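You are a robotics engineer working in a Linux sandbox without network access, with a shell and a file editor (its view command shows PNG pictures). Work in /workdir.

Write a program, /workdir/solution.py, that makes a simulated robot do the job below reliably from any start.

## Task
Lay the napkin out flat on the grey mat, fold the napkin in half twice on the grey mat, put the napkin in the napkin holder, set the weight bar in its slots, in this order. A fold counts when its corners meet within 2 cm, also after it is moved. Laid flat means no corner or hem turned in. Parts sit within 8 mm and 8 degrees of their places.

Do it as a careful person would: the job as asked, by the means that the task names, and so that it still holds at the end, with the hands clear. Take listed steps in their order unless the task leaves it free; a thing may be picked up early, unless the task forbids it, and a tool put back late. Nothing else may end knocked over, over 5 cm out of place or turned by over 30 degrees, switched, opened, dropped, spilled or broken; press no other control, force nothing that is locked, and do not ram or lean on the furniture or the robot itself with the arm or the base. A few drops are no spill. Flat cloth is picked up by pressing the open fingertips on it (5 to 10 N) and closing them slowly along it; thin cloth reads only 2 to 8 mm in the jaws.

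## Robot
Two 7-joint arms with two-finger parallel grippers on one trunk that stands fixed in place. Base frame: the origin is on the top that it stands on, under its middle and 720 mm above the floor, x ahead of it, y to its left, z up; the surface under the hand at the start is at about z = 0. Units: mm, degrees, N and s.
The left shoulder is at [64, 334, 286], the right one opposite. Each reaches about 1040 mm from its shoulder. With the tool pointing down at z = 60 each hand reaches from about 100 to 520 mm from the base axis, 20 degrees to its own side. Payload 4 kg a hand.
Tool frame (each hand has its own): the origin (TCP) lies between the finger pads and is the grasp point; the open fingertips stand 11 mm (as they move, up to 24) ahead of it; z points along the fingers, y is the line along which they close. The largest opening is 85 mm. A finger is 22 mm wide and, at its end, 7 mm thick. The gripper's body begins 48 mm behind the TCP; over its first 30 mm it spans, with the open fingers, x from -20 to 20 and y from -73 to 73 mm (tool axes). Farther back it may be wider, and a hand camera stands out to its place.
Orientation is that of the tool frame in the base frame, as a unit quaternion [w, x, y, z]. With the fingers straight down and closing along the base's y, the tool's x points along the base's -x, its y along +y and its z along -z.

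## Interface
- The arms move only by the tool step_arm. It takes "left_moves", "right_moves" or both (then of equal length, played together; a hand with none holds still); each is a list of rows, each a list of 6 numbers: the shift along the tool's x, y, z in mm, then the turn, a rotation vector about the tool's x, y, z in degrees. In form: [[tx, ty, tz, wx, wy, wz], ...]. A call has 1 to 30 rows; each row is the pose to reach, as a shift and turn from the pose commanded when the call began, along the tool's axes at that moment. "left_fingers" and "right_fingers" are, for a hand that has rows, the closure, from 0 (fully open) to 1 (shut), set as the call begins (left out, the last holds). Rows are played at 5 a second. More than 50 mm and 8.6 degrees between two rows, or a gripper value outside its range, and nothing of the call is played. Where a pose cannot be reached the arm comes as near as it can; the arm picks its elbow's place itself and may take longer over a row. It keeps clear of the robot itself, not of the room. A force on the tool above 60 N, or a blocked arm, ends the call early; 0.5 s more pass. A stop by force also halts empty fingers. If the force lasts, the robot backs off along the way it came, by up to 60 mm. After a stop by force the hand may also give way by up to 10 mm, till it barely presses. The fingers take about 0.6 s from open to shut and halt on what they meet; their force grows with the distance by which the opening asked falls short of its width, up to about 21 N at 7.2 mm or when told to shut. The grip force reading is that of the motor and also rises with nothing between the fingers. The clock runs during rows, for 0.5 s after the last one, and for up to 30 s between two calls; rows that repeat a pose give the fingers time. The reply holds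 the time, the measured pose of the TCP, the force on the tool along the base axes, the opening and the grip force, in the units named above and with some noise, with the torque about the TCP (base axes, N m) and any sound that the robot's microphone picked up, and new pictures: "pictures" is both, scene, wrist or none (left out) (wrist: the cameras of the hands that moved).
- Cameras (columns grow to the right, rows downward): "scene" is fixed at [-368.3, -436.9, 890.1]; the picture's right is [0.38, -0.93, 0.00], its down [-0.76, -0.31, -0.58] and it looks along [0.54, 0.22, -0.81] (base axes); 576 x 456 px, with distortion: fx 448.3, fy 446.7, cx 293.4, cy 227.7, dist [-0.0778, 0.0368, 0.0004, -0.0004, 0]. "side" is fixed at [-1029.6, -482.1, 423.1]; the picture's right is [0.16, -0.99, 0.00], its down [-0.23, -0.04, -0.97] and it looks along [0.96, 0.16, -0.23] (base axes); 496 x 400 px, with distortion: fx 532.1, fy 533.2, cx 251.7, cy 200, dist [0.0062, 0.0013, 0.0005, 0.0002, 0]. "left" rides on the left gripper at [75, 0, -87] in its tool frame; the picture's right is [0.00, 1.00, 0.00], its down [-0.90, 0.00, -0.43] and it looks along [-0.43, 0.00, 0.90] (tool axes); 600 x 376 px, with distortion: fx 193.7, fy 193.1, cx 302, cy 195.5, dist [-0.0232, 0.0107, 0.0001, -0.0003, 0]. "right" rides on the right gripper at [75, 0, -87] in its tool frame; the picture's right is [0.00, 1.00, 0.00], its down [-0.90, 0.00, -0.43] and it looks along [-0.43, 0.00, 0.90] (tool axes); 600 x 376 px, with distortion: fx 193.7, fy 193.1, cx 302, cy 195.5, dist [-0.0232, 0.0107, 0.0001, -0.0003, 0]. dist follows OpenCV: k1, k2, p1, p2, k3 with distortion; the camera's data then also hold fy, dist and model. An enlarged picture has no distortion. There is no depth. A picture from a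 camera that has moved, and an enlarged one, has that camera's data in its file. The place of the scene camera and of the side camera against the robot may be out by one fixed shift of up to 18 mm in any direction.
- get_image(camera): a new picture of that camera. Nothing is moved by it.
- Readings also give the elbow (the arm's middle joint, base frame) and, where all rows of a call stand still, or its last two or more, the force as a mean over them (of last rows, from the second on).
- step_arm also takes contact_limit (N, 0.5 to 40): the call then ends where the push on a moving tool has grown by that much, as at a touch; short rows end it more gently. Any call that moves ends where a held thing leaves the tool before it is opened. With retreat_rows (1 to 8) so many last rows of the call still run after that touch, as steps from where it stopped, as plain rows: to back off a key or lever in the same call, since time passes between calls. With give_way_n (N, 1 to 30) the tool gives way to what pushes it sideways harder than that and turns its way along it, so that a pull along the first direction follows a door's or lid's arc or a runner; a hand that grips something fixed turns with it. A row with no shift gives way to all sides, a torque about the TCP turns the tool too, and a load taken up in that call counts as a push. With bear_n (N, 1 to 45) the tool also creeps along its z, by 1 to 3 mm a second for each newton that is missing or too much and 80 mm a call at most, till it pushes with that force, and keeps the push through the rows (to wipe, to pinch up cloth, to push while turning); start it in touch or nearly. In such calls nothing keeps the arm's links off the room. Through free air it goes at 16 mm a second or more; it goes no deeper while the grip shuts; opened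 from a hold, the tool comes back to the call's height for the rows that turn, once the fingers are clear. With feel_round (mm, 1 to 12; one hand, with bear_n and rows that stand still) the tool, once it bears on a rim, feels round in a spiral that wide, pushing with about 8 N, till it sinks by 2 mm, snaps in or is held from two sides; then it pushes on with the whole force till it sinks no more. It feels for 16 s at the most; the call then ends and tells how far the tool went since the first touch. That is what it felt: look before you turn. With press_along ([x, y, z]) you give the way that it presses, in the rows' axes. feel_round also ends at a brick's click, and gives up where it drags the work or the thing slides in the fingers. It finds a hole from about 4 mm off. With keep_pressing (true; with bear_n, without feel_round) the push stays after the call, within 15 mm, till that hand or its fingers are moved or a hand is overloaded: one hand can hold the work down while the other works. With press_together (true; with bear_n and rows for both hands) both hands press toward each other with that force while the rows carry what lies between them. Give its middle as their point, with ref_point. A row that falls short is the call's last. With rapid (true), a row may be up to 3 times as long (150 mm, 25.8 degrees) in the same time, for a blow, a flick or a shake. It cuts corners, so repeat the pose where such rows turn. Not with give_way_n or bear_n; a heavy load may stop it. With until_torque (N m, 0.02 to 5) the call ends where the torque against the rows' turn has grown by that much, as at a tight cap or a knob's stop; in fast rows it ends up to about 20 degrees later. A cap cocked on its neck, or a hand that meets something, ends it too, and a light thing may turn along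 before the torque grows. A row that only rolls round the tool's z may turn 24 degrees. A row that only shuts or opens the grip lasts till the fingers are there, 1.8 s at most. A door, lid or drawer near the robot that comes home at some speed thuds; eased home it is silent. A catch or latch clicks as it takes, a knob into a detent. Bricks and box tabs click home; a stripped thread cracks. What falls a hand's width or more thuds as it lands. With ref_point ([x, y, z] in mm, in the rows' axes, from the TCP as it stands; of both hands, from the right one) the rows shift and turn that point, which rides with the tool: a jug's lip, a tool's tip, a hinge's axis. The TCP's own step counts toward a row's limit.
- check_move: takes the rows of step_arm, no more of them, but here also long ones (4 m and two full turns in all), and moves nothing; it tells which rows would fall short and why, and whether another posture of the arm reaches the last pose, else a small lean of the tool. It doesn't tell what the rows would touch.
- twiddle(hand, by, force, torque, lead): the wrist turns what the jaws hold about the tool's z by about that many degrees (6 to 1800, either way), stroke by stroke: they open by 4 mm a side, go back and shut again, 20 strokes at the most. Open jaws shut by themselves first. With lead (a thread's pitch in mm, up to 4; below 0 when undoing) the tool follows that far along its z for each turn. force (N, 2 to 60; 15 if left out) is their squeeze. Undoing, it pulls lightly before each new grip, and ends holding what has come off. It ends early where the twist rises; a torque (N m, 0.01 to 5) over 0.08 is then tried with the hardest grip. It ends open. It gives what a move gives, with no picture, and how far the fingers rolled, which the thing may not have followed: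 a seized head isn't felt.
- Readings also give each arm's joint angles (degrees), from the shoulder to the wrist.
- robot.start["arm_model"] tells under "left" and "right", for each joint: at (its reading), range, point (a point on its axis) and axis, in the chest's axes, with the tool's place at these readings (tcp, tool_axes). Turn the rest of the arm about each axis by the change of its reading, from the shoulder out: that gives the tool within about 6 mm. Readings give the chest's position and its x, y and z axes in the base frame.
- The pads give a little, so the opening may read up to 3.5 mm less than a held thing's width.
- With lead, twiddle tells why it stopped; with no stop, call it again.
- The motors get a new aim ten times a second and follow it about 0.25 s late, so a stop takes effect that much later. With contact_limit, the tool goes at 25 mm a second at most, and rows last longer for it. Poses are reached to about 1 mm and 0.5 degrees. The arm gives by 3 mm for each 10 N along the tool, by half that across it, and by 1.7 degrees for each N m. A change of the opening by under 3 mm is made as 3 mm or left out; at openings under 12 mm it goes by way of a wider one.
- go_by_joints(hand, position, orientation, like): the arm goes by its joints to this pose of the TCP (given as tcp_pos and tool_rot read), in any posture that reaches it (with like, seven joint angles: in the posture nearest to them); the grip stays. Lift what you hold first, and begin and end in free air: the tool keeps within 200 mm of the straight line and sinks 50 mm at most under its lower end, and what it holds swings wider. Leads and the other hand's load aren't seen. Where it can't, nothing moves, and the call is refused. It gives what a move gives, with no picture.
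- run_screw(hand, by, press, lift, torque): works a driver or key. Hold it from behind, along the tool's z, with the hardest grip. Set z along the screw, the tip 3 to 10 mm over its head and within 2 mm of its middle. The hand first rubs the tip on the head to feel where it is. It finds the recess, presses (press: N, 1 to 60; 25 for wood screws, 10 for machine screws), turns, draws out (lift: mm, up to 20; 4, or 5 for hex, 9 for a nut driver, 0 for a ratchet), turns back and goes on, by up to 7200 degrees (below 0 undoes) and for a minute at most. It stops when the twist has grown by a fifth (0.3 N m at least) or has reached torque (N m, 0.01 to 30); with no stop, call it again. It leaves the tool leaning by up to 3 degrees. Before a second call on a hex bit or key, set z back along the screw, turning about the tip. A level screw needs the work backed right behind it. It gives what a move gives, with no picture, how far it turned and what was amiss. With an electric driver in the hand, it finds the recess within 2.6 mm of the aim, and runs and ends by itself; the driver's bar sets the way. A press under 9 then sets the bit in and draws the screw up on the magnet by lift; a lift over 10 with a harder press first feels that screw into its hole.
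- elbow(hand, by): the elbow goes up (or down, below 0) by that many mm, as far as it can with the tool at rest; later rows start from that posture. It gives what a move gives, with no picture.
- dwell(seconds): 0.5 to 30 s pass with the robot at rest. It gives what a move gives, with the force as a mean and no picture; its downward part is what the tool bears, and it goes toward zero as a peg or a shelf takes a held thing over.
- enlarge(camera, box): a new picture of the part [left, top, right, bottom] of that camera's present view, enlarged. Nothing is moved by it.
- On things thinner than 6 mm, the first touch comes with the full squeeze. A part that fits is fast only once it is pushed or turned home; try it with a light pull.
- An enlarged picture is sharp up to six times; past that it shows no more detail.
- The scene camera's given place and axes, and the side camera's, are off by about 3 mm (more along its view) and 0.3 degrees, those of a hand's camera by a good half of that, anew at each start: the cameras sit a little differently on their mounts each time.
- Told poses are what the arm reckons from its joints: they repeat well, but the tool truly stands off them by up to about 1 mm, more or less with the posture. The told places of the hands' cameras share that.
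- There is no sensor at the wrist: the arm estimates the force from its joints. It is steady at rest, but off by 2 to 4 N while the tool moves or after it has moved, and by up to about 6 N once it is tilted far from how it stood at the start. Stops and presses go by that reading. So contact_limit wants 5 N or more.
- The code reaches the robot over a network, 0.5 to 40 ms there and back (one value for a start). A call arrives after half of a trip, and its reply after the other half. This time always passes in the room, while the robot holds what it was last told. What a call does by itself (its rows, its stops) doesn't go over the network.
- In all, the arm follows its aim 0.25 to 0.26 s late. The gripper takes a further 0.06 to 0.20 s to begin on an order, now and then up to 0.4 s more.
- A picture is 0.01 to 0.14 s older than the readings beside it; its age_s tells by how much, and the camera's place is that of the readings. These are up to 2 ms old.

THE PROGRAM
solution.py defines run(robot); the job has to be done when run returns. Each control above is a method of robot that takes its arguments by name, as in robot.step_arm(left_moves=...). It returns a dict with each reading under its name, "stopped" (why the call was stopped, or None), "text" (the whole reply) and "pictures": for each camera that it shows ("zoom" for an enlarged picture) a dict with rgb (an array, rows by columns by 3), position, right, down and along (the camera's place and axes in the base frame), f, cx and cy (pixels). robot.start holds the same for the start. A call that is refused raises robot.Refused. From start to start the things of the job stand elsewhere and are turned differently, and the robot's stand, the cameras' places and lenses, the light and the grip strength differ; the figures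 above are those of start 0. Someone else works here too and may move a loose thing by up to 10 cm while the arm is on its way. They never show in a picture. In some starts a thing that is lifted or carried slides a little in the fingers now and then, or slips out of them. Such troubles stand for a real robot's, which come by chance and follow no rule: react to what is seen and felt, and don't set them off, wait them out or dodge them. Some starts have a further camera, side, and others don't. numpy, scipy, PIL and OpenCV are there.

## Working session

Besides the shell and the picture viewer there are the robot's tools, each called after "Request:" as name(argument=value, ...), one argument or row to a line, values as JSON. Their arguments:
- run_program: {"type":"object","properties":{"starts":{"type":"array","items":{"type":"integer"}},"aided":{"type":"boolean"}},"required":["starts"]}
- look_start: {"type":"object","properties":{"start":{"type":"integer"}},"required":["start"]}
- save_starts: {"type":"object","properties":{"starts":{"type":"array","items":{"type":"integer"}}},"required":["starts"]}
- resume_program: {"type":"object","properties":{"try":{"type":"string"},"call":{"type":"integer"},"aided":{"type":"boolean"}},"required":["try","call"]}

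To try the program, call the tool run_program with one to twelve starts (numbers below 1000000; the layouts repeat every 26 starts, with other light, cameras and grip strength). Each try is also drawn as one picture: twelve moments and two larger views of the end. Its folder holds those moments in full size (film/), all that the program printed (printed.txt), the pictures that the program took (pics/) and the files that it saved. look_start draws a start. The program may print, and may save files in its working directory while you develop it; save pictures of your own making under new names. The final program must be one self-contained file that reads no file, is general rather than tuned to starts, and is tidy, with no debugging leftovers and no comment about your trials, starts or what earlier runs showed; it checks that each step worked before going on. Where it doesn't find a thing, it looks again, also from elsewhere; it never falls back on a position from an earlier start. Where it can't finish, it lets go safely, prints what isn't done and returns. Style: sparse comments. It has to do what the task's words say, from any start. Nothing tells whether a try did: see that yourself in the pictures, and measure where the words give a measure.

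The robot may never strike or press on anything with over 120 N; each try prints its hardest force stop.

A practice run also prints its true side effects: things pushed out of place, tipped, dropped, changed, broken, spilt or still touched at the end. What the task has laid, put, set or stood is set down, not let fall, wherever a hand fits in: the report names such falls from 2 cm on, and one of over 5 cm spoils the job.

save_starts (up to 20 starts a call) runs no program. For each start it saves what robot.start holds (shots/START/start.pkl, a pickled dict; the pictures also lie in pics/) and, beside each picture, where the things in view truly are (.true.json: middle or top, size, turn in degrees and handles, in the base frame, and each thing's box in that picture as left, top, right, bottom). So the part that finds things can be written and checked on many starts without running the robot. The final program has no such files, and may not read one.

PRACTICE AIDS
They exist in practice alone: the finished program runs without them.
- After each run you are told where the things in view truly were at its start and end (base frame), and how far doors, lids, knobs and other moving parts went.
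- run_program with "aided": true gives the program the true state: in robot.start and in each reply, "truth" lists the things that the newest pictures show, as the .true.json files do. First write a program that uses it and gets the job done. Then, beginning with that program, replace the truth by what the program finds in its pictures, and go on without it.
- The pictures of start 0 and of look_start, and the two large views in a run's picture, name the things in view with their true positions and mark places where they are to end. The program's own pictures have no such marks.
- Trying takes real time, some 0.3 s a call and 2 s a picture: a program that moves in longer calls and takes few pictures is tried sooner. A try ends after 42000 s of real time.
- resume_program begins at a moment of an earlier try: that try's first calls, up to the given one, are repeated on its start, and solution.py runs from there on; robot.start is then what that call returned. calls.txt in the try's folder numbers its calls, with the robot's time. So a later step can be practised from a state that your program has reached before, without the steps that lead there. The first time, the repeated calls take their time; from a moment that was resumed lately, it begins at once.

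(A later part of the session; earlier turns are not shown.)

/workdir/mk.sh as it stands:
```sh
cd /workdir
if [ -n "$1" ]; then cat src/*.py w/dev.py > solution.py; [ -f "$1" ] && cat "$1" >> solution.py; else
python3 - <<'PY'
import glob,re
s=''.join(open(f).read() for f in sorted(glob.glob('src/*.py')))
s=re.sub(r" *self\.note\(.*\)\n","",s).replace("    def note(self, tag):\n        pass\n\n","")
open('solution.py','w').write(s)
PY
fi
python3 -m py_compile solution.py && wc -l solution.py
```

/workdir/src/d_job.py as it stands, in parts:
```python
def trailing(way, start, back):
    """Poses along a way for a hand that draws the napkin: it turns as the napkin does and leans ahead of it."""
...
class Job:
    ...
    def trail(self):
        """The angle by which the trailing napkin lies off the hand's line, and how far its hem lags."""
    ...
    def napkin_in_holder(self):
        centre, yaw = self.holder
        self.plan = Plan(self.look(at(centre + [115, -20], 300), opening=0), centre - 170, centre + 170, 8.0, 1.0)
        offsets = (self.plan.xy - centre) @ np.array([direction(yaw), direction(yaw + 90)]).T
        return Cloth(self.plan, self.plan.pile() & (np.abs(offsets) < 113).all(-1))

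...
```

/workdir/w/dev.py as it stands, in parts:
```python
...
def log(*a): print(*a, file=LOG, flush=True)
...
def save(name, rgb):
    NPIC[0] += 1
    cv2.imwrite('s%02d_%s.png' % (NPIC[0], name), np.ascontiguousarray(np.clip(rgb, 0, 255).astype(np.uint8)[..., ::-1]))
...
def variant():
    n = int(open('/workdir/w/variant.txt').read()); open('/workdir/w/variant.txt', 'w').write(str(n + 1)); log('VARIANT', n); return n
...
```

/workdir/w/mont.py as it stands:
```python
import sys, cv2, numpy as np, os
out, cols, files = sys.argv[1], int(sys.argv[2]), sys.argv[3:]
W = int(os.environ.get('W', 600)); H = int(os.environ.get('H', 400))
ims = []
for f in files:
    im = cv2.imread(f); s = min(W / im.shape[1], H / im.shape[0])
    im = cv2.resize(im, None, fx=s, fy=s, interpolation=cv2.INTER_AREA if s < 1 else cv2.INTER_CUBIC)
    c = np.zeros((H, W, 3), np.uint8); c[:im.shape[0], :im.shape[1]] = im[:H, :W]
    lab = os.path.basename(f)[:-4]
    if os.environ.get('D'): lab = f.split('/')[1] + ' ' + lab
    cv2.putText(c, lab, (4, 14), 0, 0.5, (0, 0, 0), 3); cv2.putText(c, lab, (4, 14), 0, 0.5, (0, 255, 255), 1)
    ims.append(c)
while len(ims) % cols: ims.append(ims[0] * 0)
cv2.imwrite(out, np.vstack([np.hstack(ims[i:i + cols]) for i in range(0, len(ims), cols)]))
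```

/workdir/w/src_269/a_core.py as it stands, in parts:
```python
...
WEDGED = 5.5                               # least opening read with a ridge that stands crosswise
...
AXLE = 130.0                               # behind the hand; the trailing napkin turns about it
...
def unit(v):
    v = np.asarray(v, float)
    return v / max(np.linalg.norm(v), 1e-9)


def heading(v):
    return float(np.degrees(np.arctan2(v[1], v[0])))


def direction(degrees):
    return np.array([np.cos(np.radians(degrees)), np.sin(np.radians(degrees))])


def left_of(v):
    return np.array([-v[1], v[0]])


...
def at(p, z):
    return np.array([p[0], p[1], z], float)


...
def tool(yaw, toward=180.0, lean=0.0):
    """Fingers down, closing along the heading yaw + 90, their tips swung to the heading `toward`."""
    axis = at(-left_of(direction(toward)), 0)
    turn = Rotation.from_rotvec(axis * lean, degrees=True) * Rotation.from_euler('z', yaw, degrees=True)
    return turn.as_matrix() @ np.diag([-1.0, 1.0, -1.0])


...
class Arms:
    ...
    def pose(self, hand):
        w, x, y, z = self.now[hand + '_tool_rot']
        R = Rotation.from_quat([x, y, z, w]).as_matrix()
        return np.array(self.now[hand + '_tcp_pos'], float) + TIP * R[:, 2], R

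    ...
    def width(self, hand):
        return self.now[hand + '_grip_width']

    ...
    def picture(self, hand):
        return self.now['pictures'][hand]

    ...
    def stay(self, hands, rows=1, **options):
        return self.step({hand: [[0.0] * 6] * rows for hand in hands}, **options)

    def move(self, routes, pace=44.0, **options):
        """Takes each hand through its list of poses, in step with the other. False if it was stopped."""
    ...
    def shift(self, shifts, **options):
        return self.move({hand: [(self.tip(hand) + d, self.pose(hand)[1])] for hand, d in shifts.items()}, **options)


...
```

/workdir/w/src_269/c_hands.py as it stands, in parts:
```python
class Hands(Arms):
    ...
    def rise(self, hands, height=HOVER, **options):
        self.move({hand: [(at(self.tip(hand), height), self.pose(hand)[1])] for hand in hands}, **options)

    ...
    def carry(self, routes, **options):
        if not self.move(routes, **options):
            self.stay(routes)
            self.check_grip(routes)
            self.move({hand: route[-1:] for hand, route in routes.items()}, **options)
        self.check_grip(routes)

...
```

Request:
resume_program(
  try="284_start323",
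  call=144,
  aided=true,
)

```text
start 323: the program ran to its end; ended at 285 s after 5 calls; force stops 0; side effects: none; picture: runs/290_start323/film.png
truly, at the start (base frame, mm): napkin middle [199.0, -152.0, 10.0], its own corners [[139.0, 38.0, 1.0], [30.0, -213.0, 1.0], [144.0, -271.0, 18.0], [402.0, -52.0, 21.0]], 54% lying open; grey mat top [182.0, -180.0, 0.0], turned -90.0 degrees; napkin holder top [100.0, -580.0, 4.0], turned -90.0 degrees; weight bar middle [298.0, -572.0, 17.0], turned -77.0 degrees
truly, at the end (base frame, mm): napkin middle [96.0, -576.0, 10.0], its own corners [[191.0, -661.0, 5.0], [171.0, -660.0, 10.0], [198.0, -653.0, 12.0], [197.0, -665.0, 5.0]], 26% lying open; grey mat top [182.0, -180.0, 0.0], turned -90.0 degrees; napkin holder top [100.0, -580.0, 4.0], turned -90.0 degrees; weight bar middle [599.0, -570.0, 17.0], turned 90.0 degrees; napkin holder middle [100.0, -580.0, 21.0], turned -90.0 degrees
```

Request:
resume_program(
  try="284_start323",
  call=144,
  aided=true,
)

```text
start 323: the program ran to its end; ended at 285 s after 5 calls; force stops 0; side effects: none; picture: runs/291_start323/film.png
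truly, at the start (base frame, mm): napkin middle [199.0, -152.0, 10.0], its own corners [[139.0, 38.0, 1.0], [30.0, -213.0, 1.0], [144.0, -271.0, 18.0], [402.0, -52.0, 21.0]], 54% lying open; grey mat top [182.0, -180.0, 0.0], turned -90.0 degrees; napkin holder top [100.0, -580.0, 4.0], turned -90.0 degrees; weight bar middle [298.0, -572.0, 17.0], turned -77.0 degrees
truly, at the end (base frame, mm): napkin middle [95.0, -577.0, 9.0], its own corners [[190.0, -662.0, 5.0], [170.0, -658.0, 10.0], [197.0, -654.0, 13.0], [196.0, -666.0, 5.0]], 26% lying open; grey mat top [182.0, -180.0, 0.0], turned -90.0 degrees; napkin holder top [100.0, -580.0, 4.0], turned -90.0 degrees; weight bar middle [599.0, -570.0, 17.0], turned 90.0 degrees; napkin holder middle [100.0, -580.0, 21.0], turned -90.0 degrees
```

Request:
resume_program(
  try="284_start323",
  call=144,
  aided=true,
)

```text
start 323: the program ran to its end; ended at 285 s after 5 calls; force stops 0; side effects: none; picture: runs/292_start323/film.png
truly, at the start (base frame, mm): napkin middle [199.0, -152.0, 10.0], its own corners [[139.0, 38.0, 1.0], [30.0, -213.0, 1.0], [144.0, -271.0, 18.0], [402.0, -52.0, 21.0]], 54% lying open; grey mat top [182.0, -180.0, 0.0], turned -90.0 degrees; napkin holder top [100.0, -580.0, 4.0], turned -90.0 degrees; weight bar middle [298.0, -572.0, 17.0], turned -77.0 degrees
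truly, at the end (base frame, mm): napkin middle [97.0, -576.0, 10.0], its own corners [[191.0, -661.0, 5.0], [171.0, -660.0, 10.0], [198.0, -654.0, 13.0], [196.0, -666.0, 5.0]], 26% lying open; grey mat top [182.0, -180.0, 0.0], turned -90.0 degrees; napkin holder top [100.0, -580.0, 4.0], turned -90.0 degrees; weight bar middle [599.0, -570.0, 17.0], turned 90.0 degrees; napkin holder middle [100.0, -580.0, 21.0], turned -90.0 degrees
```

```bash
cd /workdir && D=1 W=340 H=340 python3 w/mont.py w/m0.png 4 runs/29[012]_*/s*tray.png
```

```text
(no output)
```

View /workdir/w/m0.png

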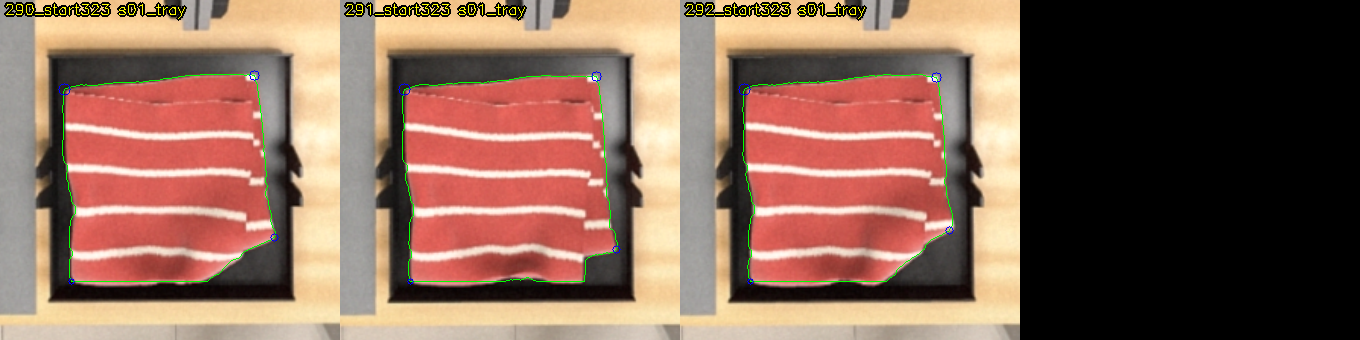

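```bash
cd /workdir && sed -n 128,146p runs/284_start323/calls.txt | cut -c1-170; echo; sed -n 116,132p runs/284_start315/calls.txt | cut -c1-170; echo; for d in runs/2[0-9][0-9]_start*; do [ -f $d/log.txt ] && python3 - $d <<'E'
import sys,re
L=open(sys.argv[1]+'/log.txt').read().split('\n')
for i,l in enumerate(L):
    if l.startswith('  P') and 'next_step' in l.split()[1:2]:
        w=[l.split()[-1]]
        for m in L[i+1:i+8]:
            if m.startswith('settle') or m.startswith('put_away'): w.append(re.findall(r'w(\d+\.\d)',m)[1])
            if m.startswith('put_away'): break
        print(sys.argv[1][5:].replace('_start','.'),'/'.join(x for x in w if float(x)<20),end='  ')
E
done
```

```text
128 242.7 s go_by_joints
129 242.7 s enlarge
130 245.6 s step_arm
131 247.5 s step_arm
132 251.1 s step_arm
133 254.8 s step_arm
134 257.1 s step_arm
135 258.0 s step_arm
136 258.9 s step_arm
137 260.0 s step_arm
138 261.6 s step_arm
139 262.5 s step_arm
140 263.4 s step_arm
141 264.3 s step_arm
142 265.4 s step_arm
143 266.5 s step_arm
144 271.9 s step_arm
145 277.6 s step_arm
146 278.7 s step_arm

116 214.9 s step_arm
117 216.9 s step_arm
118 218.4 s step_arm
119 220.9 s go_by_joints
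120 224.8 s go_by_joints
121 224.8 s enlarge
122 227.8 s step_arm
123 229.6 s step_arm
124 233.1 s step_arm
125 235.9 s step_arm
126 237.5 s step_arm
127 238.4 s step_arm
128 239.3 s step_arm
129 240.2 s step_arm
130 241.8 s step_arm
131 247.1 s step_arm
132 252.8 s step_arm

209.170 2.3/2.3  209.171 10.0/10.0/9.7/9.2/2.4  209.172 10.4/10.1/9.4/9.4/8.6  209.173 9.1/3.5/2.4  209.174 8.8/9.2/2.4/2.4  209.175 11.6/9.6/2.6/2.3  209.176 2.3/2.3  209.177 1.9/1.9  209.178 2.4/2.4  209.179 2.4/2.4  209.180 10.9/10.9/10.4/10.0/10.0  209.181 2.4/2.4  216.177 2.4/2.4  216.182 2.3/2.3  216.183 9.9/9.9/9.6/9.3/9.3  216.184 2.3/2.3  216.185 10.8/10.3/9.6/9.6/9.1  216.186 2.8/2.8  216.187 10.1/10.1/9.7/9.4/8.6  216.188 9.2/3.2/2.7  216.189 10.5/9.6/2.5/2.5  216.190 11.2/11.2/10.9/10.4/2.4  216.191 11.1/3.6/2.7  216.192 11.2/11.2/10.8/10.8/8.0  220.210 8.7/6.4/2.3/2.3  224.210 10.4/10.7/10.7/10.4/10.4  224.217 10.9/10.9/10.2/10.2/9.9  224.218 3.0/2.2  224.219 2.7/2.7  224.220 2.5/2.5  224.221 3.0/2.3  224.222 6.0/3.9/2.9  224.223 2.3/2.3  224.224 11.2/11.2/10.3/10.3/7.9  224.225 9.9/9.9/9.7/9.7/9.2  224.226 2.5/2.5  224.227 10.8/10.8/10.4/2.8/2.8  227.233 6.8/2.4/2.4  229.233 3.2/3.2  240.240 2.3/2.3  240.241 11.5/11.5/11.3/11.3/10.8  240.242 10.3/9.9/2.3/2.3  240.243 10.0/2.7/2.7  240.244 9.2/3.1/2.5  240.245 11.5/12.1/11.5/11.5/11.5  240.246 2.3/2.3  240.247 2.3/2.3  240.248 3.3/2.9  240.249 10.7/10.5/10.5/10.1/10.1  240.250 2.9/2.4  240.251 2.8/2.8  258.276 2.7/2.4  258.278 3.3/2.6  258.279 11.6/11.6/11.6/11.2/11.2  258.280 2.4/2.4  258.281 2.3/2.3  258.282 2.7/2.7  258.283 3.6/2.4  258.284 2.4/2.4  258.285 11.3/11.3/10.4/9.9/9.9  258.286 2.9/2.3  258.287 2.3/2.3  263.291 10.6/3.3/2.3  264.199 2.4/2.4  264.203 11.3/11.3/10.3/10.3/2.4  264.229 9.6/2.3/2.3  264.260 11.2/11.2/10.8/10.8/10.4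  264.261 2.4/2.4  264.270 4.8/2.1  264.272 11.6/11.2/10.9/10.9/10.5  264.289 10.4/10.4/10.1/2.3/2.3  264.290 2.3/2.3  264.291 10.9/10.9/10.6/10.6/10.6  264.296 1.6/1.6  264.298 2.9/2.9  
```

```bash
cd /workdir; cat > w/e44.py <<'E'

NOTES = ()
VARS = eval(open('/workdir/w/vars.txt').read())
def run(robot):
    job = Job(robot); h = job.hands; h.shut['right'] = True
    ops = VARS[variant() % len(VARS)]
    def pic(): save('t', robot.enlarge(camera='right', box=[202, 150, 402, 290])['pictures']['zoom']['rgb'])
    tip, R = h.pose('right'); inward = -unit(R[:2, 1]); log(inward)
    for op, *a in ops:
        if op == 'o': h.stay(['right'], 1, opening=a[0])
        if op == 'b': h.stay(['right'], 2, bear_n=a[0])
        if op == 'bc': h.stay(['right'], 1, bear_n=a[0], opening=0)
        if op == 's': h.shift({'right': at(a[0] * inward + a[1] * left_of(inward), a[2])}, pace=10)
        if op == 'l': h.move({'right': [(h.tip('right'), tool(heading(inward) + 90 + a[1], heading(inward), a[0]))]})
        if op == 'p': pic()
E
cat > w/vars.txt <<'E'
[[('p',),('o',24),('p',),('s',0,0,5),('o',0),('p',),('o',24),('s',0,0,4),('o',0),('p',)]]
E
echo 0 > w/variant.txt; sh mk.sh w/e44.py
```

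```text
1551 solution.py
```

Request:
resume_program(
  try="284_start323",
  call=137,
  aided=true,
)

```text
start 323: the program ran to its end; ended at 266 s after 10 calls; force stops 0; side effects: nh napkin is still touched; picture: runs/293_start323/film.png
truly, at the start (base frame, mm): napkin middle [199.0, -152.0, 10.0], its own corners [[139.0, 38.0, 1.0], [30.0, -213.0, 1.0], [144.0, -271.0, 18.0], [402.0, -52.0, 21.0]], 54% lying open; grey mat top [182.0, -180.0, 0.0], turned -90.0 degrees; napkin holder top [100.0, -580.0, 4.0], turned -90.0 degrees; weight bar middle [298.0, -572.0, 17.0], turned -77.0 degrees
truly, at the end (base frame, mm): napkin middle [315.0, -14.0, 4.0], its own corners [[405.0, 68.0, 1.0], [400.0, 72.0, 7.0], [401.0, 83.0, 7.0], [409.0, 74.0, 1.0]], 27% lying open; grey mat top [182.0, -180.0, 0.0], turned -90.0 degrees; napkin holder top [100.0, -580.0, 4.0], turned -90.0 degrees; weight bar middle [599.0, -570.0, 17.0], turned 90.0 degrees; plate rack leaflet middle [404.0, 120.0, -172.0], turned -90.0 degrees; display turntable leaflet middle [604.0, -180.0, -172.0], turned -90.0 degrees
```

```bash
cd /workdir && cut -c1-110 runs/293_*/log.txt; D=1 W=400 H=280 python3 w/mont.py w/m0.png 4 runs/293_*/s*.png
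```

```text
VARIANT 0
[0.00370368 0.99999314]
run:1            t261.7 r509 l[380,-9,395] F[0,0,-1] w85.1 r[313,-89,3] F[-1,1,2] w24.0 | [[405,68,1],[400,72,
run:1            t262.4 r512 l[380,-9,395] F[0,0,-1] w85.1 r[313,-87,6] F[-1,0,2] w24.4 | [[405,68,1],[400,72,
run:1            t263.3 r515 l[380,-9,395] F[0,0,-1] w85.1 r[313,-87,6] F[-1,0,1] w11.2 | [[405,68,1],[400,72,
run:1            t264.2 r519 l[380,-9,395] F[0,0,-1] w85.1 r[313,-87,6] F[-1,0,2] w24.0 | [[405,68,1],[400,72,
run:1            t264.9 r521 l[380,-9,395] F[0,0,-1] w85.1 r[313,-87,9] F[-1,0,1] w24.0 | [[405,68,1],[400,72,
run:1            t265.9 r525 l[380,-9,395] F[0,0,-1] w85.1 r[313,-87,9] F[-1,0,1] w11.7 | [[405,68,1],[400,72,
```

View /workdir/w/m0.png

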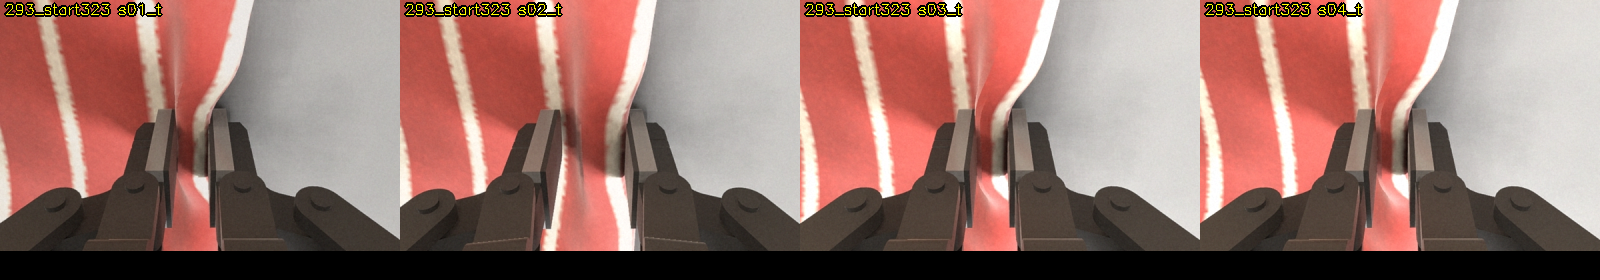

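```bash
cd /workdir && cat > w/vars.txt <<'E'
[[('o',24),('s',0,0,5),('l',35,0),('o',0),('p',),('l',10,0),('p',)],
 [('o',24),('s',0,0,3),('l',-20,0),('o',0),('p',),('l',10,0),('p',)],
 [('s',0,0,3),('l',-20,0),('p',),('l',35,0),('p',)],
 [('o',24),('s',-8,0,1),('o',0),('p',),('o',24),('s',14,0,0),('o',0),('p',)]]
E
echo 0 > w/variant.txt; sh mk.sh w/e44.py
```

```text
1551 solution.py
```

Request:
resume_program(
  try="284_start323",
  call=137,
  aided=true,
)

```text
start 323: the program ran to its end; ended at 266 s after 7 calls; force stops 0; side effects: nh napkin is still touched; picture: runs/294_start323/film.png
truly, at the start (base frame, mm): napkin middle [199.0, -152.0, 10.0], its own corners [[139.0, 38.0, 1.0], [30.0, -213.0, 1.0], [144.0, -271.0, 18.0], [402.0, -52.0, 21.0]], 54% lying open; grey mat top [182.0, -180.0, 0.0], turned -90.0 degrees; napkin holder top [100.0, -580.0, 4.0], turned -90.0 degrees; weight bar middle [298.0, -572.0, 17.0], turned -77.0 degrees
truly, at the end (base frame, mm): napkin middle [316.0, -14.0, 4.0], its own corners [[405.0, 68.0, 1.0], [399.0, 71.0, 7.0], [400.0, 83.0, 7.0], [409.0, 75.0, 1.0]], 27% lying open; grey mat top [182.0, -180.0, 0.0], turned -90.0 degrees; napkin holder top [100.0, -580.0, 4.0], turned -90.0 degrees; weight bar middle [599.0, -570.0, 17.0], turned 90.0 degrees; plate rack leaflet middle [404.0, 120.0, -172.0], turned -90.0 degrees; display turntable leaflet middle [604.0, -180.0, -172.0], turned -90.0 degrees
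```

Request:
resume_program(
  try="284_start323",
  call=137,
  aided=true,
)

```text
start 323: the program ran to its end; ended at 271 s after 7 calls; force stops 0; side effects: nh napkin is still touched; picture: runs/295_start323/film.png
truly, at the start (base frame, mm): napkin middle [199.0, -152.0, 10.0], its own corners [[139.0, 38.0, 1.0], [30.0, -213.0, 1.0], [144.0, -271.0, 18.0], [402.0, -52.0, 21.0]], 54% lying open; grey mat top [182.0, -180.0, 0.0], turned -90.0 degrees; napkin holder top [100.0, -580.0, 4.0], turned -90.0 degrees; weight bar middle [298.0, -572.0, 17.0], turned -77.0 degrees
truly, at the end (base frame, mm): napkin middle [315.0, -15.0, 4.0], its own corners [[405.0, 68.0, 1.0], [400.0, 67.0, 8.0], [400.0, 82.0, 8.0], [409.0, 74.0, 1.0]], 27% lying open; grey mat top [182.0, -180.0, 0.0], turned -90.0 degrees; napkin holder top [100.0, -580.0, 4.0], turned -90.0 degrees; weight bar middle [599.0, -570.0, 17.0], turned 90.0 degrees; plate rack leaflet middle [404.0, 120.0, -172.0], turned -90.0 degrees; display turntable leaflet middle [604.0, -180.0, -172.0], turned -90.0 degrees
```

Request:
resume_program(
  try="284_start323",
  call=137,
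  aided=true,
)

```text
start 323: the program ran to its end; ended at 265 s after 5 calls; force stops 0; side effects: nh napkin is still touched; picture: runs/296_start323/film.png
truly, at the start (base frame, mm): napkin middle [199.0, -152.0, 10.0], its own corners [[139.0, 38.0, 1.0], [30.0, -213.0, 1.0], [144.0, -271.0, 18.0], [402.0, -52.0, 21.0]], 54% lying open; grey mat top [182.0, -180.0, 0.0], turned -90.0 degrees; napkin holder top [100.0, -580.0, 4.0], turned -90.0 degrees; weight bar middle [298.0, -572.0, 17.0], turned -77.0 degrees
truly, at the end (base frame, mm): napkin middle [316.0, -14.0, 4.0], its own corners [[405.0, 68.0, 1.0], [401.0, 72.0, 7.0], [401.0, 83.0, 7.0], [409.0, 75.0, 1.0]], 28% lying open; grey mat top [182.0, -180.0, 0.0], turned -90.0 degrees; napkin holder top [100.0, -580.0, 4.0], turned -90.0 degrees; weight bar middle [599.0, -570.0, 17.0], turned 90.0 degrees; plate rack leaflet middle [404.0, 120.0, -172.0], turned -90.0 degrees; display turntable leaflet middle [604.0, -180.0, -172.0], turned -90.0 degrees
```

Request:
resume_program(
  try="284_start323",
  call=137,
  aided=true,
)

```text
start 323: the program ran to its end; ended at 266 s after 8 calls; force stops 0; side effects: nh napkin is still touched; picture: runs/297_start323/film.png
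truly, at the start (base frame, mm): napkin middle [199.0, -152.0, 10.0], its own corners [[139.0, 38.0, 1.0], [30.0, -213.0, 1.0], [144.0, -271.0, 18.0], [402.0, -52.0, 21.0]], 54% lying open; grey mat top [182.0, -180.0, 0.0], turned -90.0 degrees; napkin holder top [100.0, -580.0, 4.0], turned -90.0 degrees; weight bar middle [298.0, -572.0, 17.0], turned -77.0 degrees
truly, at the end (base frame, mm): napkin middle [316.0, -13.0, 4.0], its own corners [[405.0, 73.0, 1.0], [398.0, 59.0, 7.0], [401.0, 84.0, 9.0], [410.0, 80.0, 1.0]], 27% lying open; grey mat top [182.0, -180.0, 0.0], turned -90.0 degrees; napkin holder top [100.0, -580.0, 4.0], turned -90.0 degrees; weight bar middle [599.0, -570.0, 17.0], turned 90.0 degrees; plate rack leaflet middle [404.0, 120.0, -172.0], turned -90.0 degrees; display turntable leaflet middle [604.0, -180.0, -172.0], turned -90.0 degrees
```

```bash
cd /workdir && for r in 294 295 296 297; do grep -o 'r\[[^|]*' runs/${r}_*/log.txt | tr '\n' ';'; echo; done; D=1 W=400 H=260 python3 w/mont.py w/m0.png 4 runs/29[4-7]_*/s*.png
```

```text
r[313,-89,2] F[0,1,2] w24.0 ;r[313,-87,6] F[-1,0,0] w24.4 ;r[313,-89,8] F[1,-4,7] w24.9 ;r[313,-88,6] F[-1,0,3] w7.3 ;r[313,-87,7] F[-1,1,4] w7.3 ;
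r[313,-89,2] F[0,1,2] w24.0 ;r[312,-88,3] F[-1,0,0] w24.4 ;r[313,-85,7] F[-2,2,6] w24.9 ;r[312,-87,6] F[-1,-1,5] w4.4 ;r[313,-87,7] F[-2,-1,8] w4.0 ;
r[313,-87,4] F[-1,0,0] w11.2 ;r[313,-86,8] F[-2,0,10] w11.2 ;r[313,-89,6] F[0,-3,10] w11.2 ;
r[313,-89,2] F[0,1,2] w24.0 ;r[313,-95,2] F[-1,2,3] w24.4 ;r[312,-96,2] F[-1,0,4] w11.7 ;r[313,-95,2] F[1,1,4] w24.9 ;r[312,-83,3] F[-2,-2,5] w24.9 ;r[312,-81,3] F[-1,-2,4] w2.9 ;
```

View /workdir/w/m0.png

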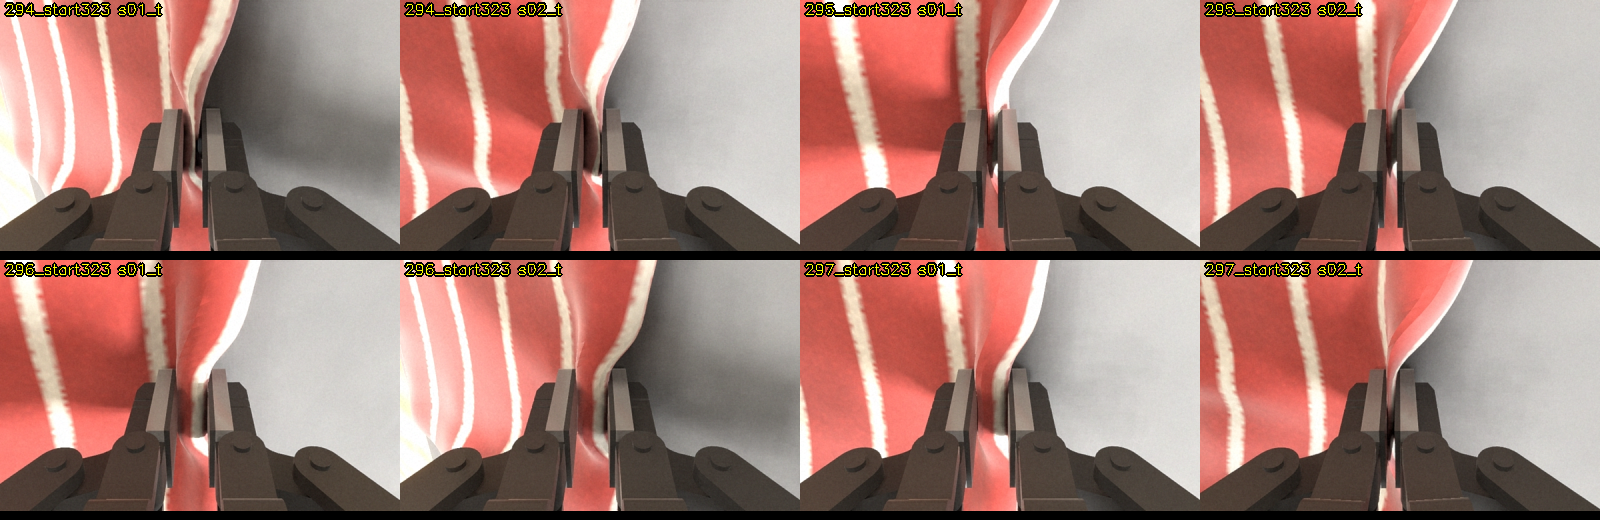

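```bash
cd /workdir && cat >> w/e44.py <<'E'
    self = job; hands = h; self.folds = 2; self.holder = centre, yaw = np.array([100., -581]), 0.; grip = tip[:2]
    def stations(goal, course, *places):
        return [at(goal + x * direction(course) + y * direction(course + 90), z) for x, y, z in places]
    way = [at(grip - 8 * inward, 22), at(grip - 45 * inward, 32)]
    way += stations(centre, yaw, (277, 302, 32), (297, 202, 32), (297, -68, 32))
    hands.carry({'right': list(trailing(way, grip, inward))}, pace=30, pictures='wrist')
    save('st', hands.picture('right')['rgb'][:300, 80:480])
    drift, lag = self.trail(); log('drift', drift, lag, hands.width('right'))
    ahead, aside = (8.5, 6.3) if hands.width('right') > WEDGED else (2, 1.7)
    goal = centre + (ahead - lag / 2) * direction(yaw) + aside * direction(yaw + 90)
    swing = [(375 - AXLE * direction(angle)[0], -AXLE * direction(angle)[1], 32) for angle in (90, 67, 45, 22, 0)]
    rest = stations(goal, yaw - drift, *swing, (215, 0, 80), (135, 0, 85), (95, 0, 45), (0, 0, 27))
    hands.carry({'right': list(trailing(way + rest, grip, inward))[len(way):]}, pace=30)
    hands.stay(['right'], 1, opening=38)
    hands.rise(['right'], 110); hands.shift({'right': (60, -100, 40)})
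    self.napkin_in_holder()
E
cat > w/vars.txt <<'E'
[[('o',24),('s',0,0,3),('l',-20,0),('o',0),('p',)],
 [('o',24),('s',0,0,2),('l',-10,0),('o',0),('p',)],
 [('o',24),('s',6,0,0),('o',0),('p',)]]
E
echo 0 > w/variant.txt; sh mk.sh w/e44.py
```

```text
1567 solution.py
```

Request:
resume_program(
  try="284_start323",
  call=137,
  aided=true,
)

```text
start 323: the program ran to its end; ended at 291 s after 11 calls; force stops 0; side effects: none; picture: runs/298_start323/film.png
truly, at the start (base frame, mm): napkin middle [199.0, -152.0, 10.0], its own corners [[139.0, 38.0, 1.0], [30.0, -213.0, 1.0], [144.0, -271.0, 18.0], [402.0, -52.0, 21.0]], 54% lying open; grey mat top [182.0, -180.0, 0.0], turned -90.0 degrees; napkin holder top [100.0, -580.0, 4.0], turned -90.0 degrees; weight bar middle [298.0, -572.0, 17.0], turned -77.0 degrees
truly, at the end (base frame, mm): napkin middle [93.0, -579.0, 8.0], its own corners [[189.0, -671.0, 5.0], [167.0, -661.0, 12.0], [186.0, -660.0, 13.0], [188.0, -675.0, 5.0]], 26% lying open; grey mat top [182.0, -180.0, 0.0], turned -90.0 degrees; napkin holder top [100.0, -580.0, 4.0], turned -90.0 degrees; weight bar middle [599.0, -570.0, 17.0], turned 90.0 degrees; napkin holder middle [100.0, -580.0, 21.0], turned -90.0 degrees
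```

Request:
resume_program(
  try="284_start323",
  call=137,
  aided=true,
)

```text
start 323: the program ran to its end; ended at 284 s after 11 calls; force stops 0; side effects: none; picture: runs/299_start323/film.png
truly, at the start (base frame, mm): napkin middle [199.0, -152.0, 10.0], its own corners [[139.0, 38.0, 1.0], [30.0, -213.0, 1.0], [144.0, -271.0, 18.0], [402.0, -52.0, 21.0]], 54% lying open; grey mat top [182.0, -180.0, 0.0], turned -90.0 degrees; napkin holder top [100.0, -580.0, 4.0], turned -90.0 degrees; weight bar middle [298.0, -572.0, 17.0], turned -77.0 degrees
truly, at the end (base frame, mm): napkin middle [94.0, -578.0, 8.0], its own corners [[191.0, -667.0, 5.0], [171.0, -658.0, 11.0], [191.0, -657.0, 13.0], [192.0, -671.0, 5.0]], 27% lying open; grey mat top [182.0, -180.0, 0.0], turned -90.0 degrees; napkin holder top [100.0, -580.0, 4.0], turned -90.0 degrees; weight bar middle [599.0, -570.0, 17.0], turned 90.0 degrees; napkin holder middle [100.0, -580.0, 21.0], turned -90.0 degrees
```

Request:
resume_program(
  try="284_start323",
  call=137,
  aided=true,
)

```text
start 323: the program ran to its end; ended at 283 s after 10 calls; force stops 0; side effects: none; picture: runs/300_start323/film.png
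truly, at the start (base frame, mm): napkin middle [199.0, -152.0, 10.0], its own corners [[139.0, 38.0, 1.0], [30.0, -213.0, 1.0], [144.0, -271.0, 18.0], [402.0, -52.0, 21.0]], 54% lying open; grey mat top [182.0, -180.0, 0.0], turned -90.0 degrees; napkin holder top [100.0, -580.0, 4.0], turned -90.0 degrees; weight bar middle [298.0, -572.0, 17.0], turned -77.0 degrees
truly, at the end (base frame, mm): napkin middle [91.0, -577.0, 9.0], its own corners [[180.0, -668.0, 5.0], [167.0, -660.0, 11.0], [187.0, -659.0, 13.0], [186.0, -672.0, 5.0]], 26% lying open; grey mat top [182.0, -180.0, 0.0], turned -90.0 degrees; napkin holder top [100.0, -580.0, 4.0], turned -90.0 degrees; weight bar middle [599.0, -570.0, 17.0], turned 90.0 degrees; napkin holder middle [100.0, -580.0, 21.0], turned -90.0 degrees
```

```bash
cd /workdir && for r in 298 299 300; do grep -o 'r\[[^|]*' runs/${r}_*/log.txt | head -6| tr '\n' ';'; echo; grep drift runs/${r}_*/log.txt; done; D=1 W=400 H=280 python3 w/mont.py w/m0.png 3 runs/29[89]_*/s*.png runs/300_*/s*.png
```

```text
r[313,-89,2] F[0,1,2] w24.0 ;r[312,-88,3] F[-1,0,0] w24.4 ;r[313,-85,7] F[-2,2,6] w24.9 ;r[312,-87,6] F[-1,-1,5] w4.4 ;r[397,-649,29] F[0,1,0] w2.4 ;r[14,-578,29] F[1,0,0] w2.4 ;
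drift 5.681773833872197 174.96778664190003 2.4
r[313,-89,2] F[0,1,2] w24.0 ;r[312,-88,3] F[0,0,2] w24.4 ;r[312,-87,5] F[-1,0,4] w24.4 ;r[312,-87,5] F[0,0,3] w2.9 ;r[397,-650,26] F[-2,0,1] w2.4 ;r[17,-578,27] F[0,0,0] w2.4 ;
drift 3.759616703584725 171.04418499518317 2.4
r[313,-89,2] F[0,1,2] w24.0 ;r[313,-84,3] F[-1,-4,8] w25.3 ;r[313,-83,2] F[-1,-1,6] w11.2 ;r[398,-649,29] F[0,0,2] w7.7 ;r[25,-573,27] F[0,0,-2] w2.4 ;r[25,-573,27] F[-1,0,-2] w38.5 ;
drift 1.9857994372597099 167.34771626274153 7.7
```

View /workdir/w/m0.png

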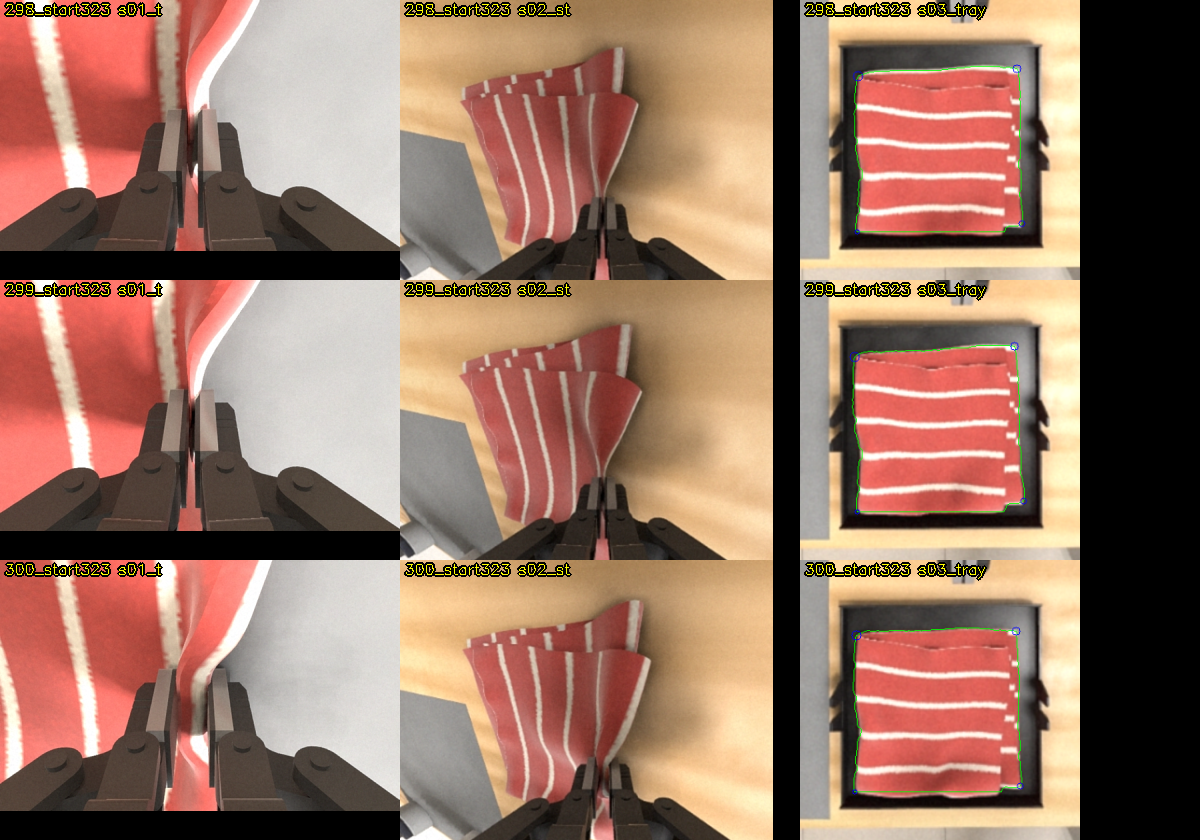

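```bash
cd /workdir; cat > w/vars.txt <<'E'
[(((215,0,62),(150,0,62),(110,0,40),(0,0,27)),0),
 (((215,0,70),(160,0,70),(120,0,40),(0,0,27)),0),
 (((215,0,54),(150,0,54),(110,0,40),(0,0,27)),0)]
E
echo 0 > w/variant.txt; sh mk.sh w/e43.py
```

```text
1560 solution.py
```

Request:
resume_program(
  try="284_start315",
  call=131,
  aided=true,
)

```text
start 315: the program ran to its end; ended at 260 s after 5 calls; force stops 0; side effects: none; picture: runs/301_start315/film.png
truly, at the start (base frame, mm): napkin middle [221.0, -142.0, 11.0], its own corners [[81.0, -4.0, 1.0], [103.0, -277.0, 1.0], [221.0, -274.0, 2.0], [278.0, 8.0, 2.0]], 53% lying open; grey mat top [182.0, -180.0, 0.0], turned -90.0 degrees; napkin holder top [100.0, -580.0, 4.0], turned -90.0 degrees; weight bar middle [293.0, -529.0, 17.0], turned -82.0 degrees
truly, at the end (base frame, mm): napkin middle [98.0, -577.0, 10.0], its own corners [[194.0, -662.0, 5.0], [174.0, -666.0, 9.0], [190.0, -664.0, 9.0], [195.0, -666.0, 5.0]], 25% lying open; grey mat top [182.0, -180.0, 0.0], turned -90.0 degrees; napkin holder top [100.0, -580.0, 4.0], turned -90.0 degrees; weight bar middle [596.0, -570.0, 17.0], turned 90.0 degrees; napkin holder middle [100.0, -580.0, 21.0], turned -90.0 degrees
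```

Request:
resume_program(
  try="284_start315",
  call=131,
  aided=true,
)

```text
start 315: the program ran to its end; ended at 260 s after 5 calls; force stops 0; side effects: none; picture: runs/302_start315/film.png
truly, at the start (base frame, mm): napkin middle [221.0, -142.0, 11.0], its own corners [[81.0, -4.0, 1.0], [103.0, -277.0, 1.0], [221.0, -274.0, 2.0], [278.0, 8.0, 2.0]], 53% lying open; grey mat top [182.0, -180.0, 0.0], turned -90.0 degrees; napkin holder top [100.0, -580.0, 4.0], turned -90.0 degrees; weight bar middle [293.0, -529.0, 17.0], turned -82.0 degrees
truly, at the end (base frame, mm): napkin middle [98.0, -577.0, 9.0], its own corners [[195.0, -662.0, 5.0], [175.0, -666.0, 9.0], [190.0, -664.0, 9.0], [196.0, -665.0, 5.0]], 25% lying open; grey mat top [182.0, -180.0, 0.0], turned -90.0 degrees; napkin holder top [100.0, -580.0, 4.0], turned -90.0 degrees; weight bar middle [596.0, -570.0, 17.0], turned 90.0 degrees; napkin holder middle [100.0, -580.0, 21.0], turned -90.0 degrees
```

Request:
resume_program(
  try="284_start315",
  call=131,
  aided=true,
)

```text
start 315: the program ran to its end; ended at 260 s after 5 calls; force stops 0; side effects: none; picture: runs/303_start315/film.png
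truly, at the start (base frame, mm): napkin middle [221.0, -142.0, 11.0], its own corners [[81.0, -4.0, 1.0], [103.0, -277.0, 1.0], [221.0, -274.0, 2.0], [278.0, 8.0, 2.0]], 53% lying open; grey mat top [182.0, -180.0, 0.0], turned -90.0 degrees; napkin holder top [100.0, -580.0, 4.0], turned -90.0 degrees; weight bar middle [293.0, -529.0, 17.0], turned -82.0 degrees
truly, at the end (base frame, mm): napkin middle [97.0, -577.0, 9.0], its own corners [[194.0, -662.0, 5.0], [174.0, -666.0, 9.0], [190.0, -664.0, 9.0], [195.0, -665.0, 5.0]], 25% lying open; grey mat top [182.0, -180.0, 0.0], turned -90.0 degrees; napkin holder top [100.0, -580.0, 4.0], turned -90.0 degrees; weight bar middle [596.0, -570.0, 17.0], turned 90.0 degrees; napkin holder middle [100.0, -580.0, 21.0], turned -90.0 degrees
```

```bash
cd /workdir && grep drift runs/286_*/log.txt; D=1 W=360 H=270 python3 w/mont.py w/m0.png 4 runs/286_*/s0[1-8]*.png runs/286_*/s*tray.png runs/30[123]_*/s*tray.png
```

```text
drift 3.359606569558312 157.1835382408526 2.4
```

View /workdir/w/m0.png

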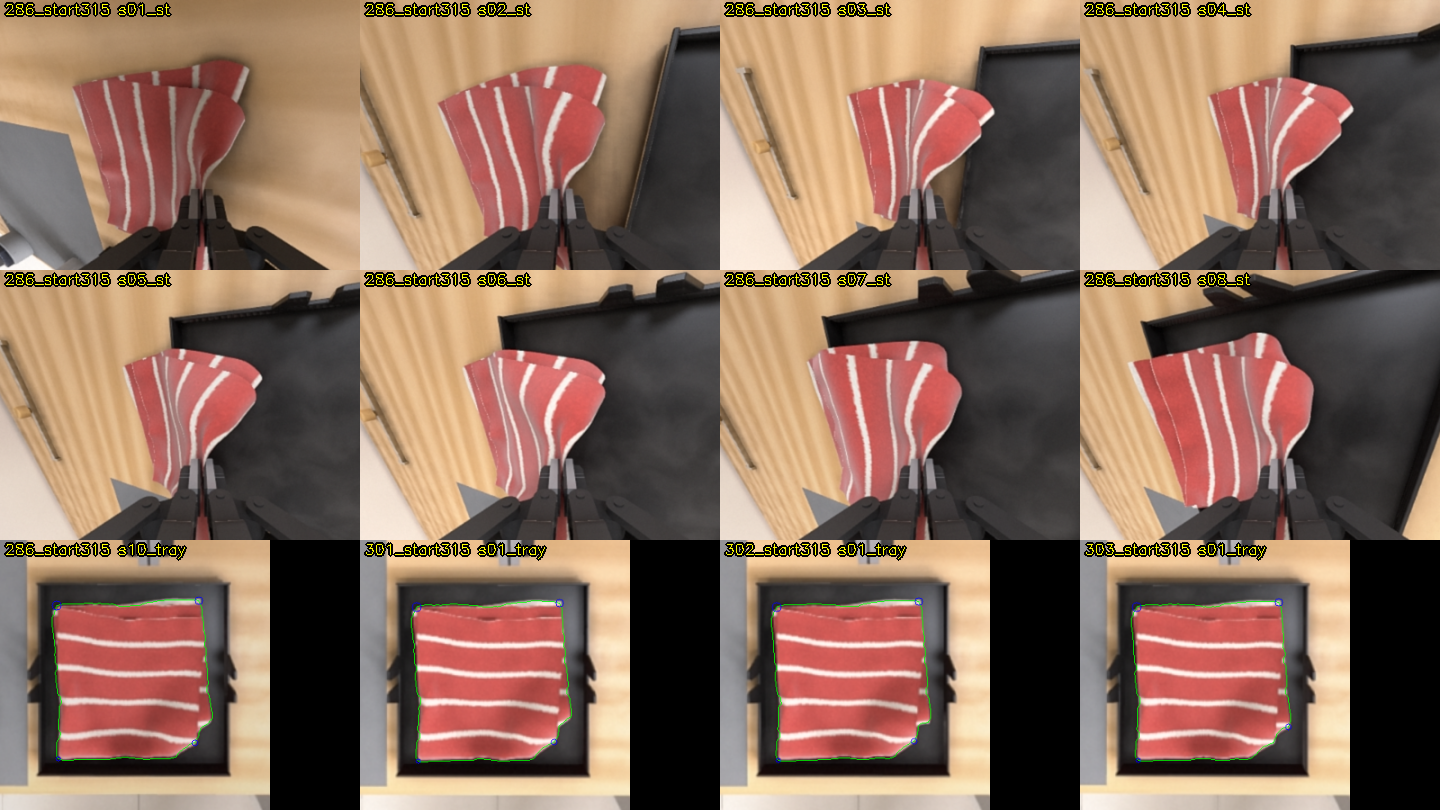

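```bash
cd /workdir && cat > w/vars.txt <<'E'
[(((215,0,80),(135,0,85),(100,0,85),(115,0,36),(0,0,27)),0),
 (((215,0,75),(125,0,75),(125,0,36),(0,0,27)),0),
 (((215,0,75),(120,0,75),(135,0,32),(0,0,27)),0)]
E
echo 0 > w/variant.txt; sh mk.sh w/e43.py
```

```text
1560 solution.py
```

Request:
resume_program(
  try="284_start315",
  call=131,
  aided=true,
)

```text
start 315: the program ran to its end; ended at 260 s after 5 calls; force stops 0; side effects: none; picture: runs/304_start315/film.png
truly, at the start (base frame, mm): napkin middle [221.0, -142.0, 11.0], its own corners [[81.0, -4.0, 1.0], [103.0, -277.0, 1.0], [221.0, -274.0, 2.0], [278.0, 8.0, 2.0]], 53% lying open; grey mat top [182.0, -180.0, 0.0], turned -90.0 degrees; napkin holder top [100.0, -580.0, 4.0], turned -90.0 degrees; weight bar middle [293.0, -529.0, 17.0], turned -82.0 degrees
truly, at the end (base frame, mm): napkin middle [96.0, -576.0, 9.0], its own corners [[194.0, -660.0, 5.0], [173.0, -665.0, 9.0], [190.0, -662.0, 9.0], [196.0, -662.0, 5.0]], 26% lying open; grey mat top [182.0, -180.0, 0.0], turned -90.0 degrees; napkin holder top [100.0, -580.0, 4.0], turned -90.0 degrees; weight bar middle [596.0, -570.0, 17.0], turned 90.0 degrees; napkin holder middle [100.0, -580.0, 21.0], turned -90.0 degrees
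```

Request:
resume_program(
  try="284_start315",
  call=131,
  aided=true,
)

```text
start 315: the program ran to its end; ended at 260 s after 5 calls; force stops 0; side effects: none; picture: runs/305_start315/film.png
truly, at the start (base frame, mm): napkin middle [221.0, -142.0, 11.0], its own corners [[81.0, -4.0, 1.0], [103.0, -277.0, 1.0], [221.0, -274.0, 2.0], [278.0, 8.0, 2.0]], 53% lying open; grey mat top [182.0, -180.0, 0.0], turned -90.0 degrees; napkin holder top [100.0, -580.0, 4.0], turned -90.0 degrees; weight bar middle [293.0, -529.0, 17.0], turned -82.0 degrees
truly, at the end (base frame, mm): napkin middle [97.0, -577.0, 9.0], its own corners [[195.0, -662.0, 5.0], [174.0, -666.0, 9.0], [190.0, -664.0, 9.0], [196.0, -664.0, 5.0]], 25% lying open; grey mat top [182.0, -180.0, 0.0], turned -90.0 degrees; napkin holder top [100.0, -580.0, 4.0], turned -90.0 degrees; weight bar middle [596.0, -570.0, 17.0], turned 90.0 degrees; napkin holder middle [100.0, -580.0, 21.0], turned -90.0 degrees
```

Request:
resume_program(
  try="284_start315",
  call=131,
  aided=true,
)

```text
start 315: the program ran to its end; ended at 260 s after 5 calls; force stops 0; side effects: none; picture: runs/306_start315/film.png
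truly, at the start (base frame, mm): napkin middle [221.0, -142.0, 11.0], its own corners [[81.0, -4.0, 1.0], [103.0, -277.0, 1.0], [221.0, -274.0, 2.0], [278.0, 8.0, 2.0]], 53% lying open; grey mat top [182.0, -180.0, 0.0], turned -90.0 degrees; napkin holder top [100.0, -580.0, 4.0], turned -90.0 degrees; weight bar middle [293.0, -529.0, 17.0], turned -82.0 degrees
truly, at the end (base frame, mm): napkin middle [97.0, -577.0, 9.0], its own corners [[194.0, -661.0, 5.0], [173.0, -666.0, 9.0], [189.0, -664.0, 10.0], [195.0, -664.0, 5.0]], 25% lying open; grey mat top [182.0, -180.0, 0.0], turned -90.0 degrees; napkin holder top [100.0, -580.0, 4.0], turned -90.0 degrees; weight bar middle [596.0, -570.0, 17.0], turned 90.0 degrees; napkin holder middle [100.0, -580.0, 21.0], turned -90.0 degrees
```

```bash
cd /workdir && D=1 W=340 H=340 python3 w/mont.py w/m0.png 4 runs/30[456]_*/s*tray.png
```

```text
(no output)
```

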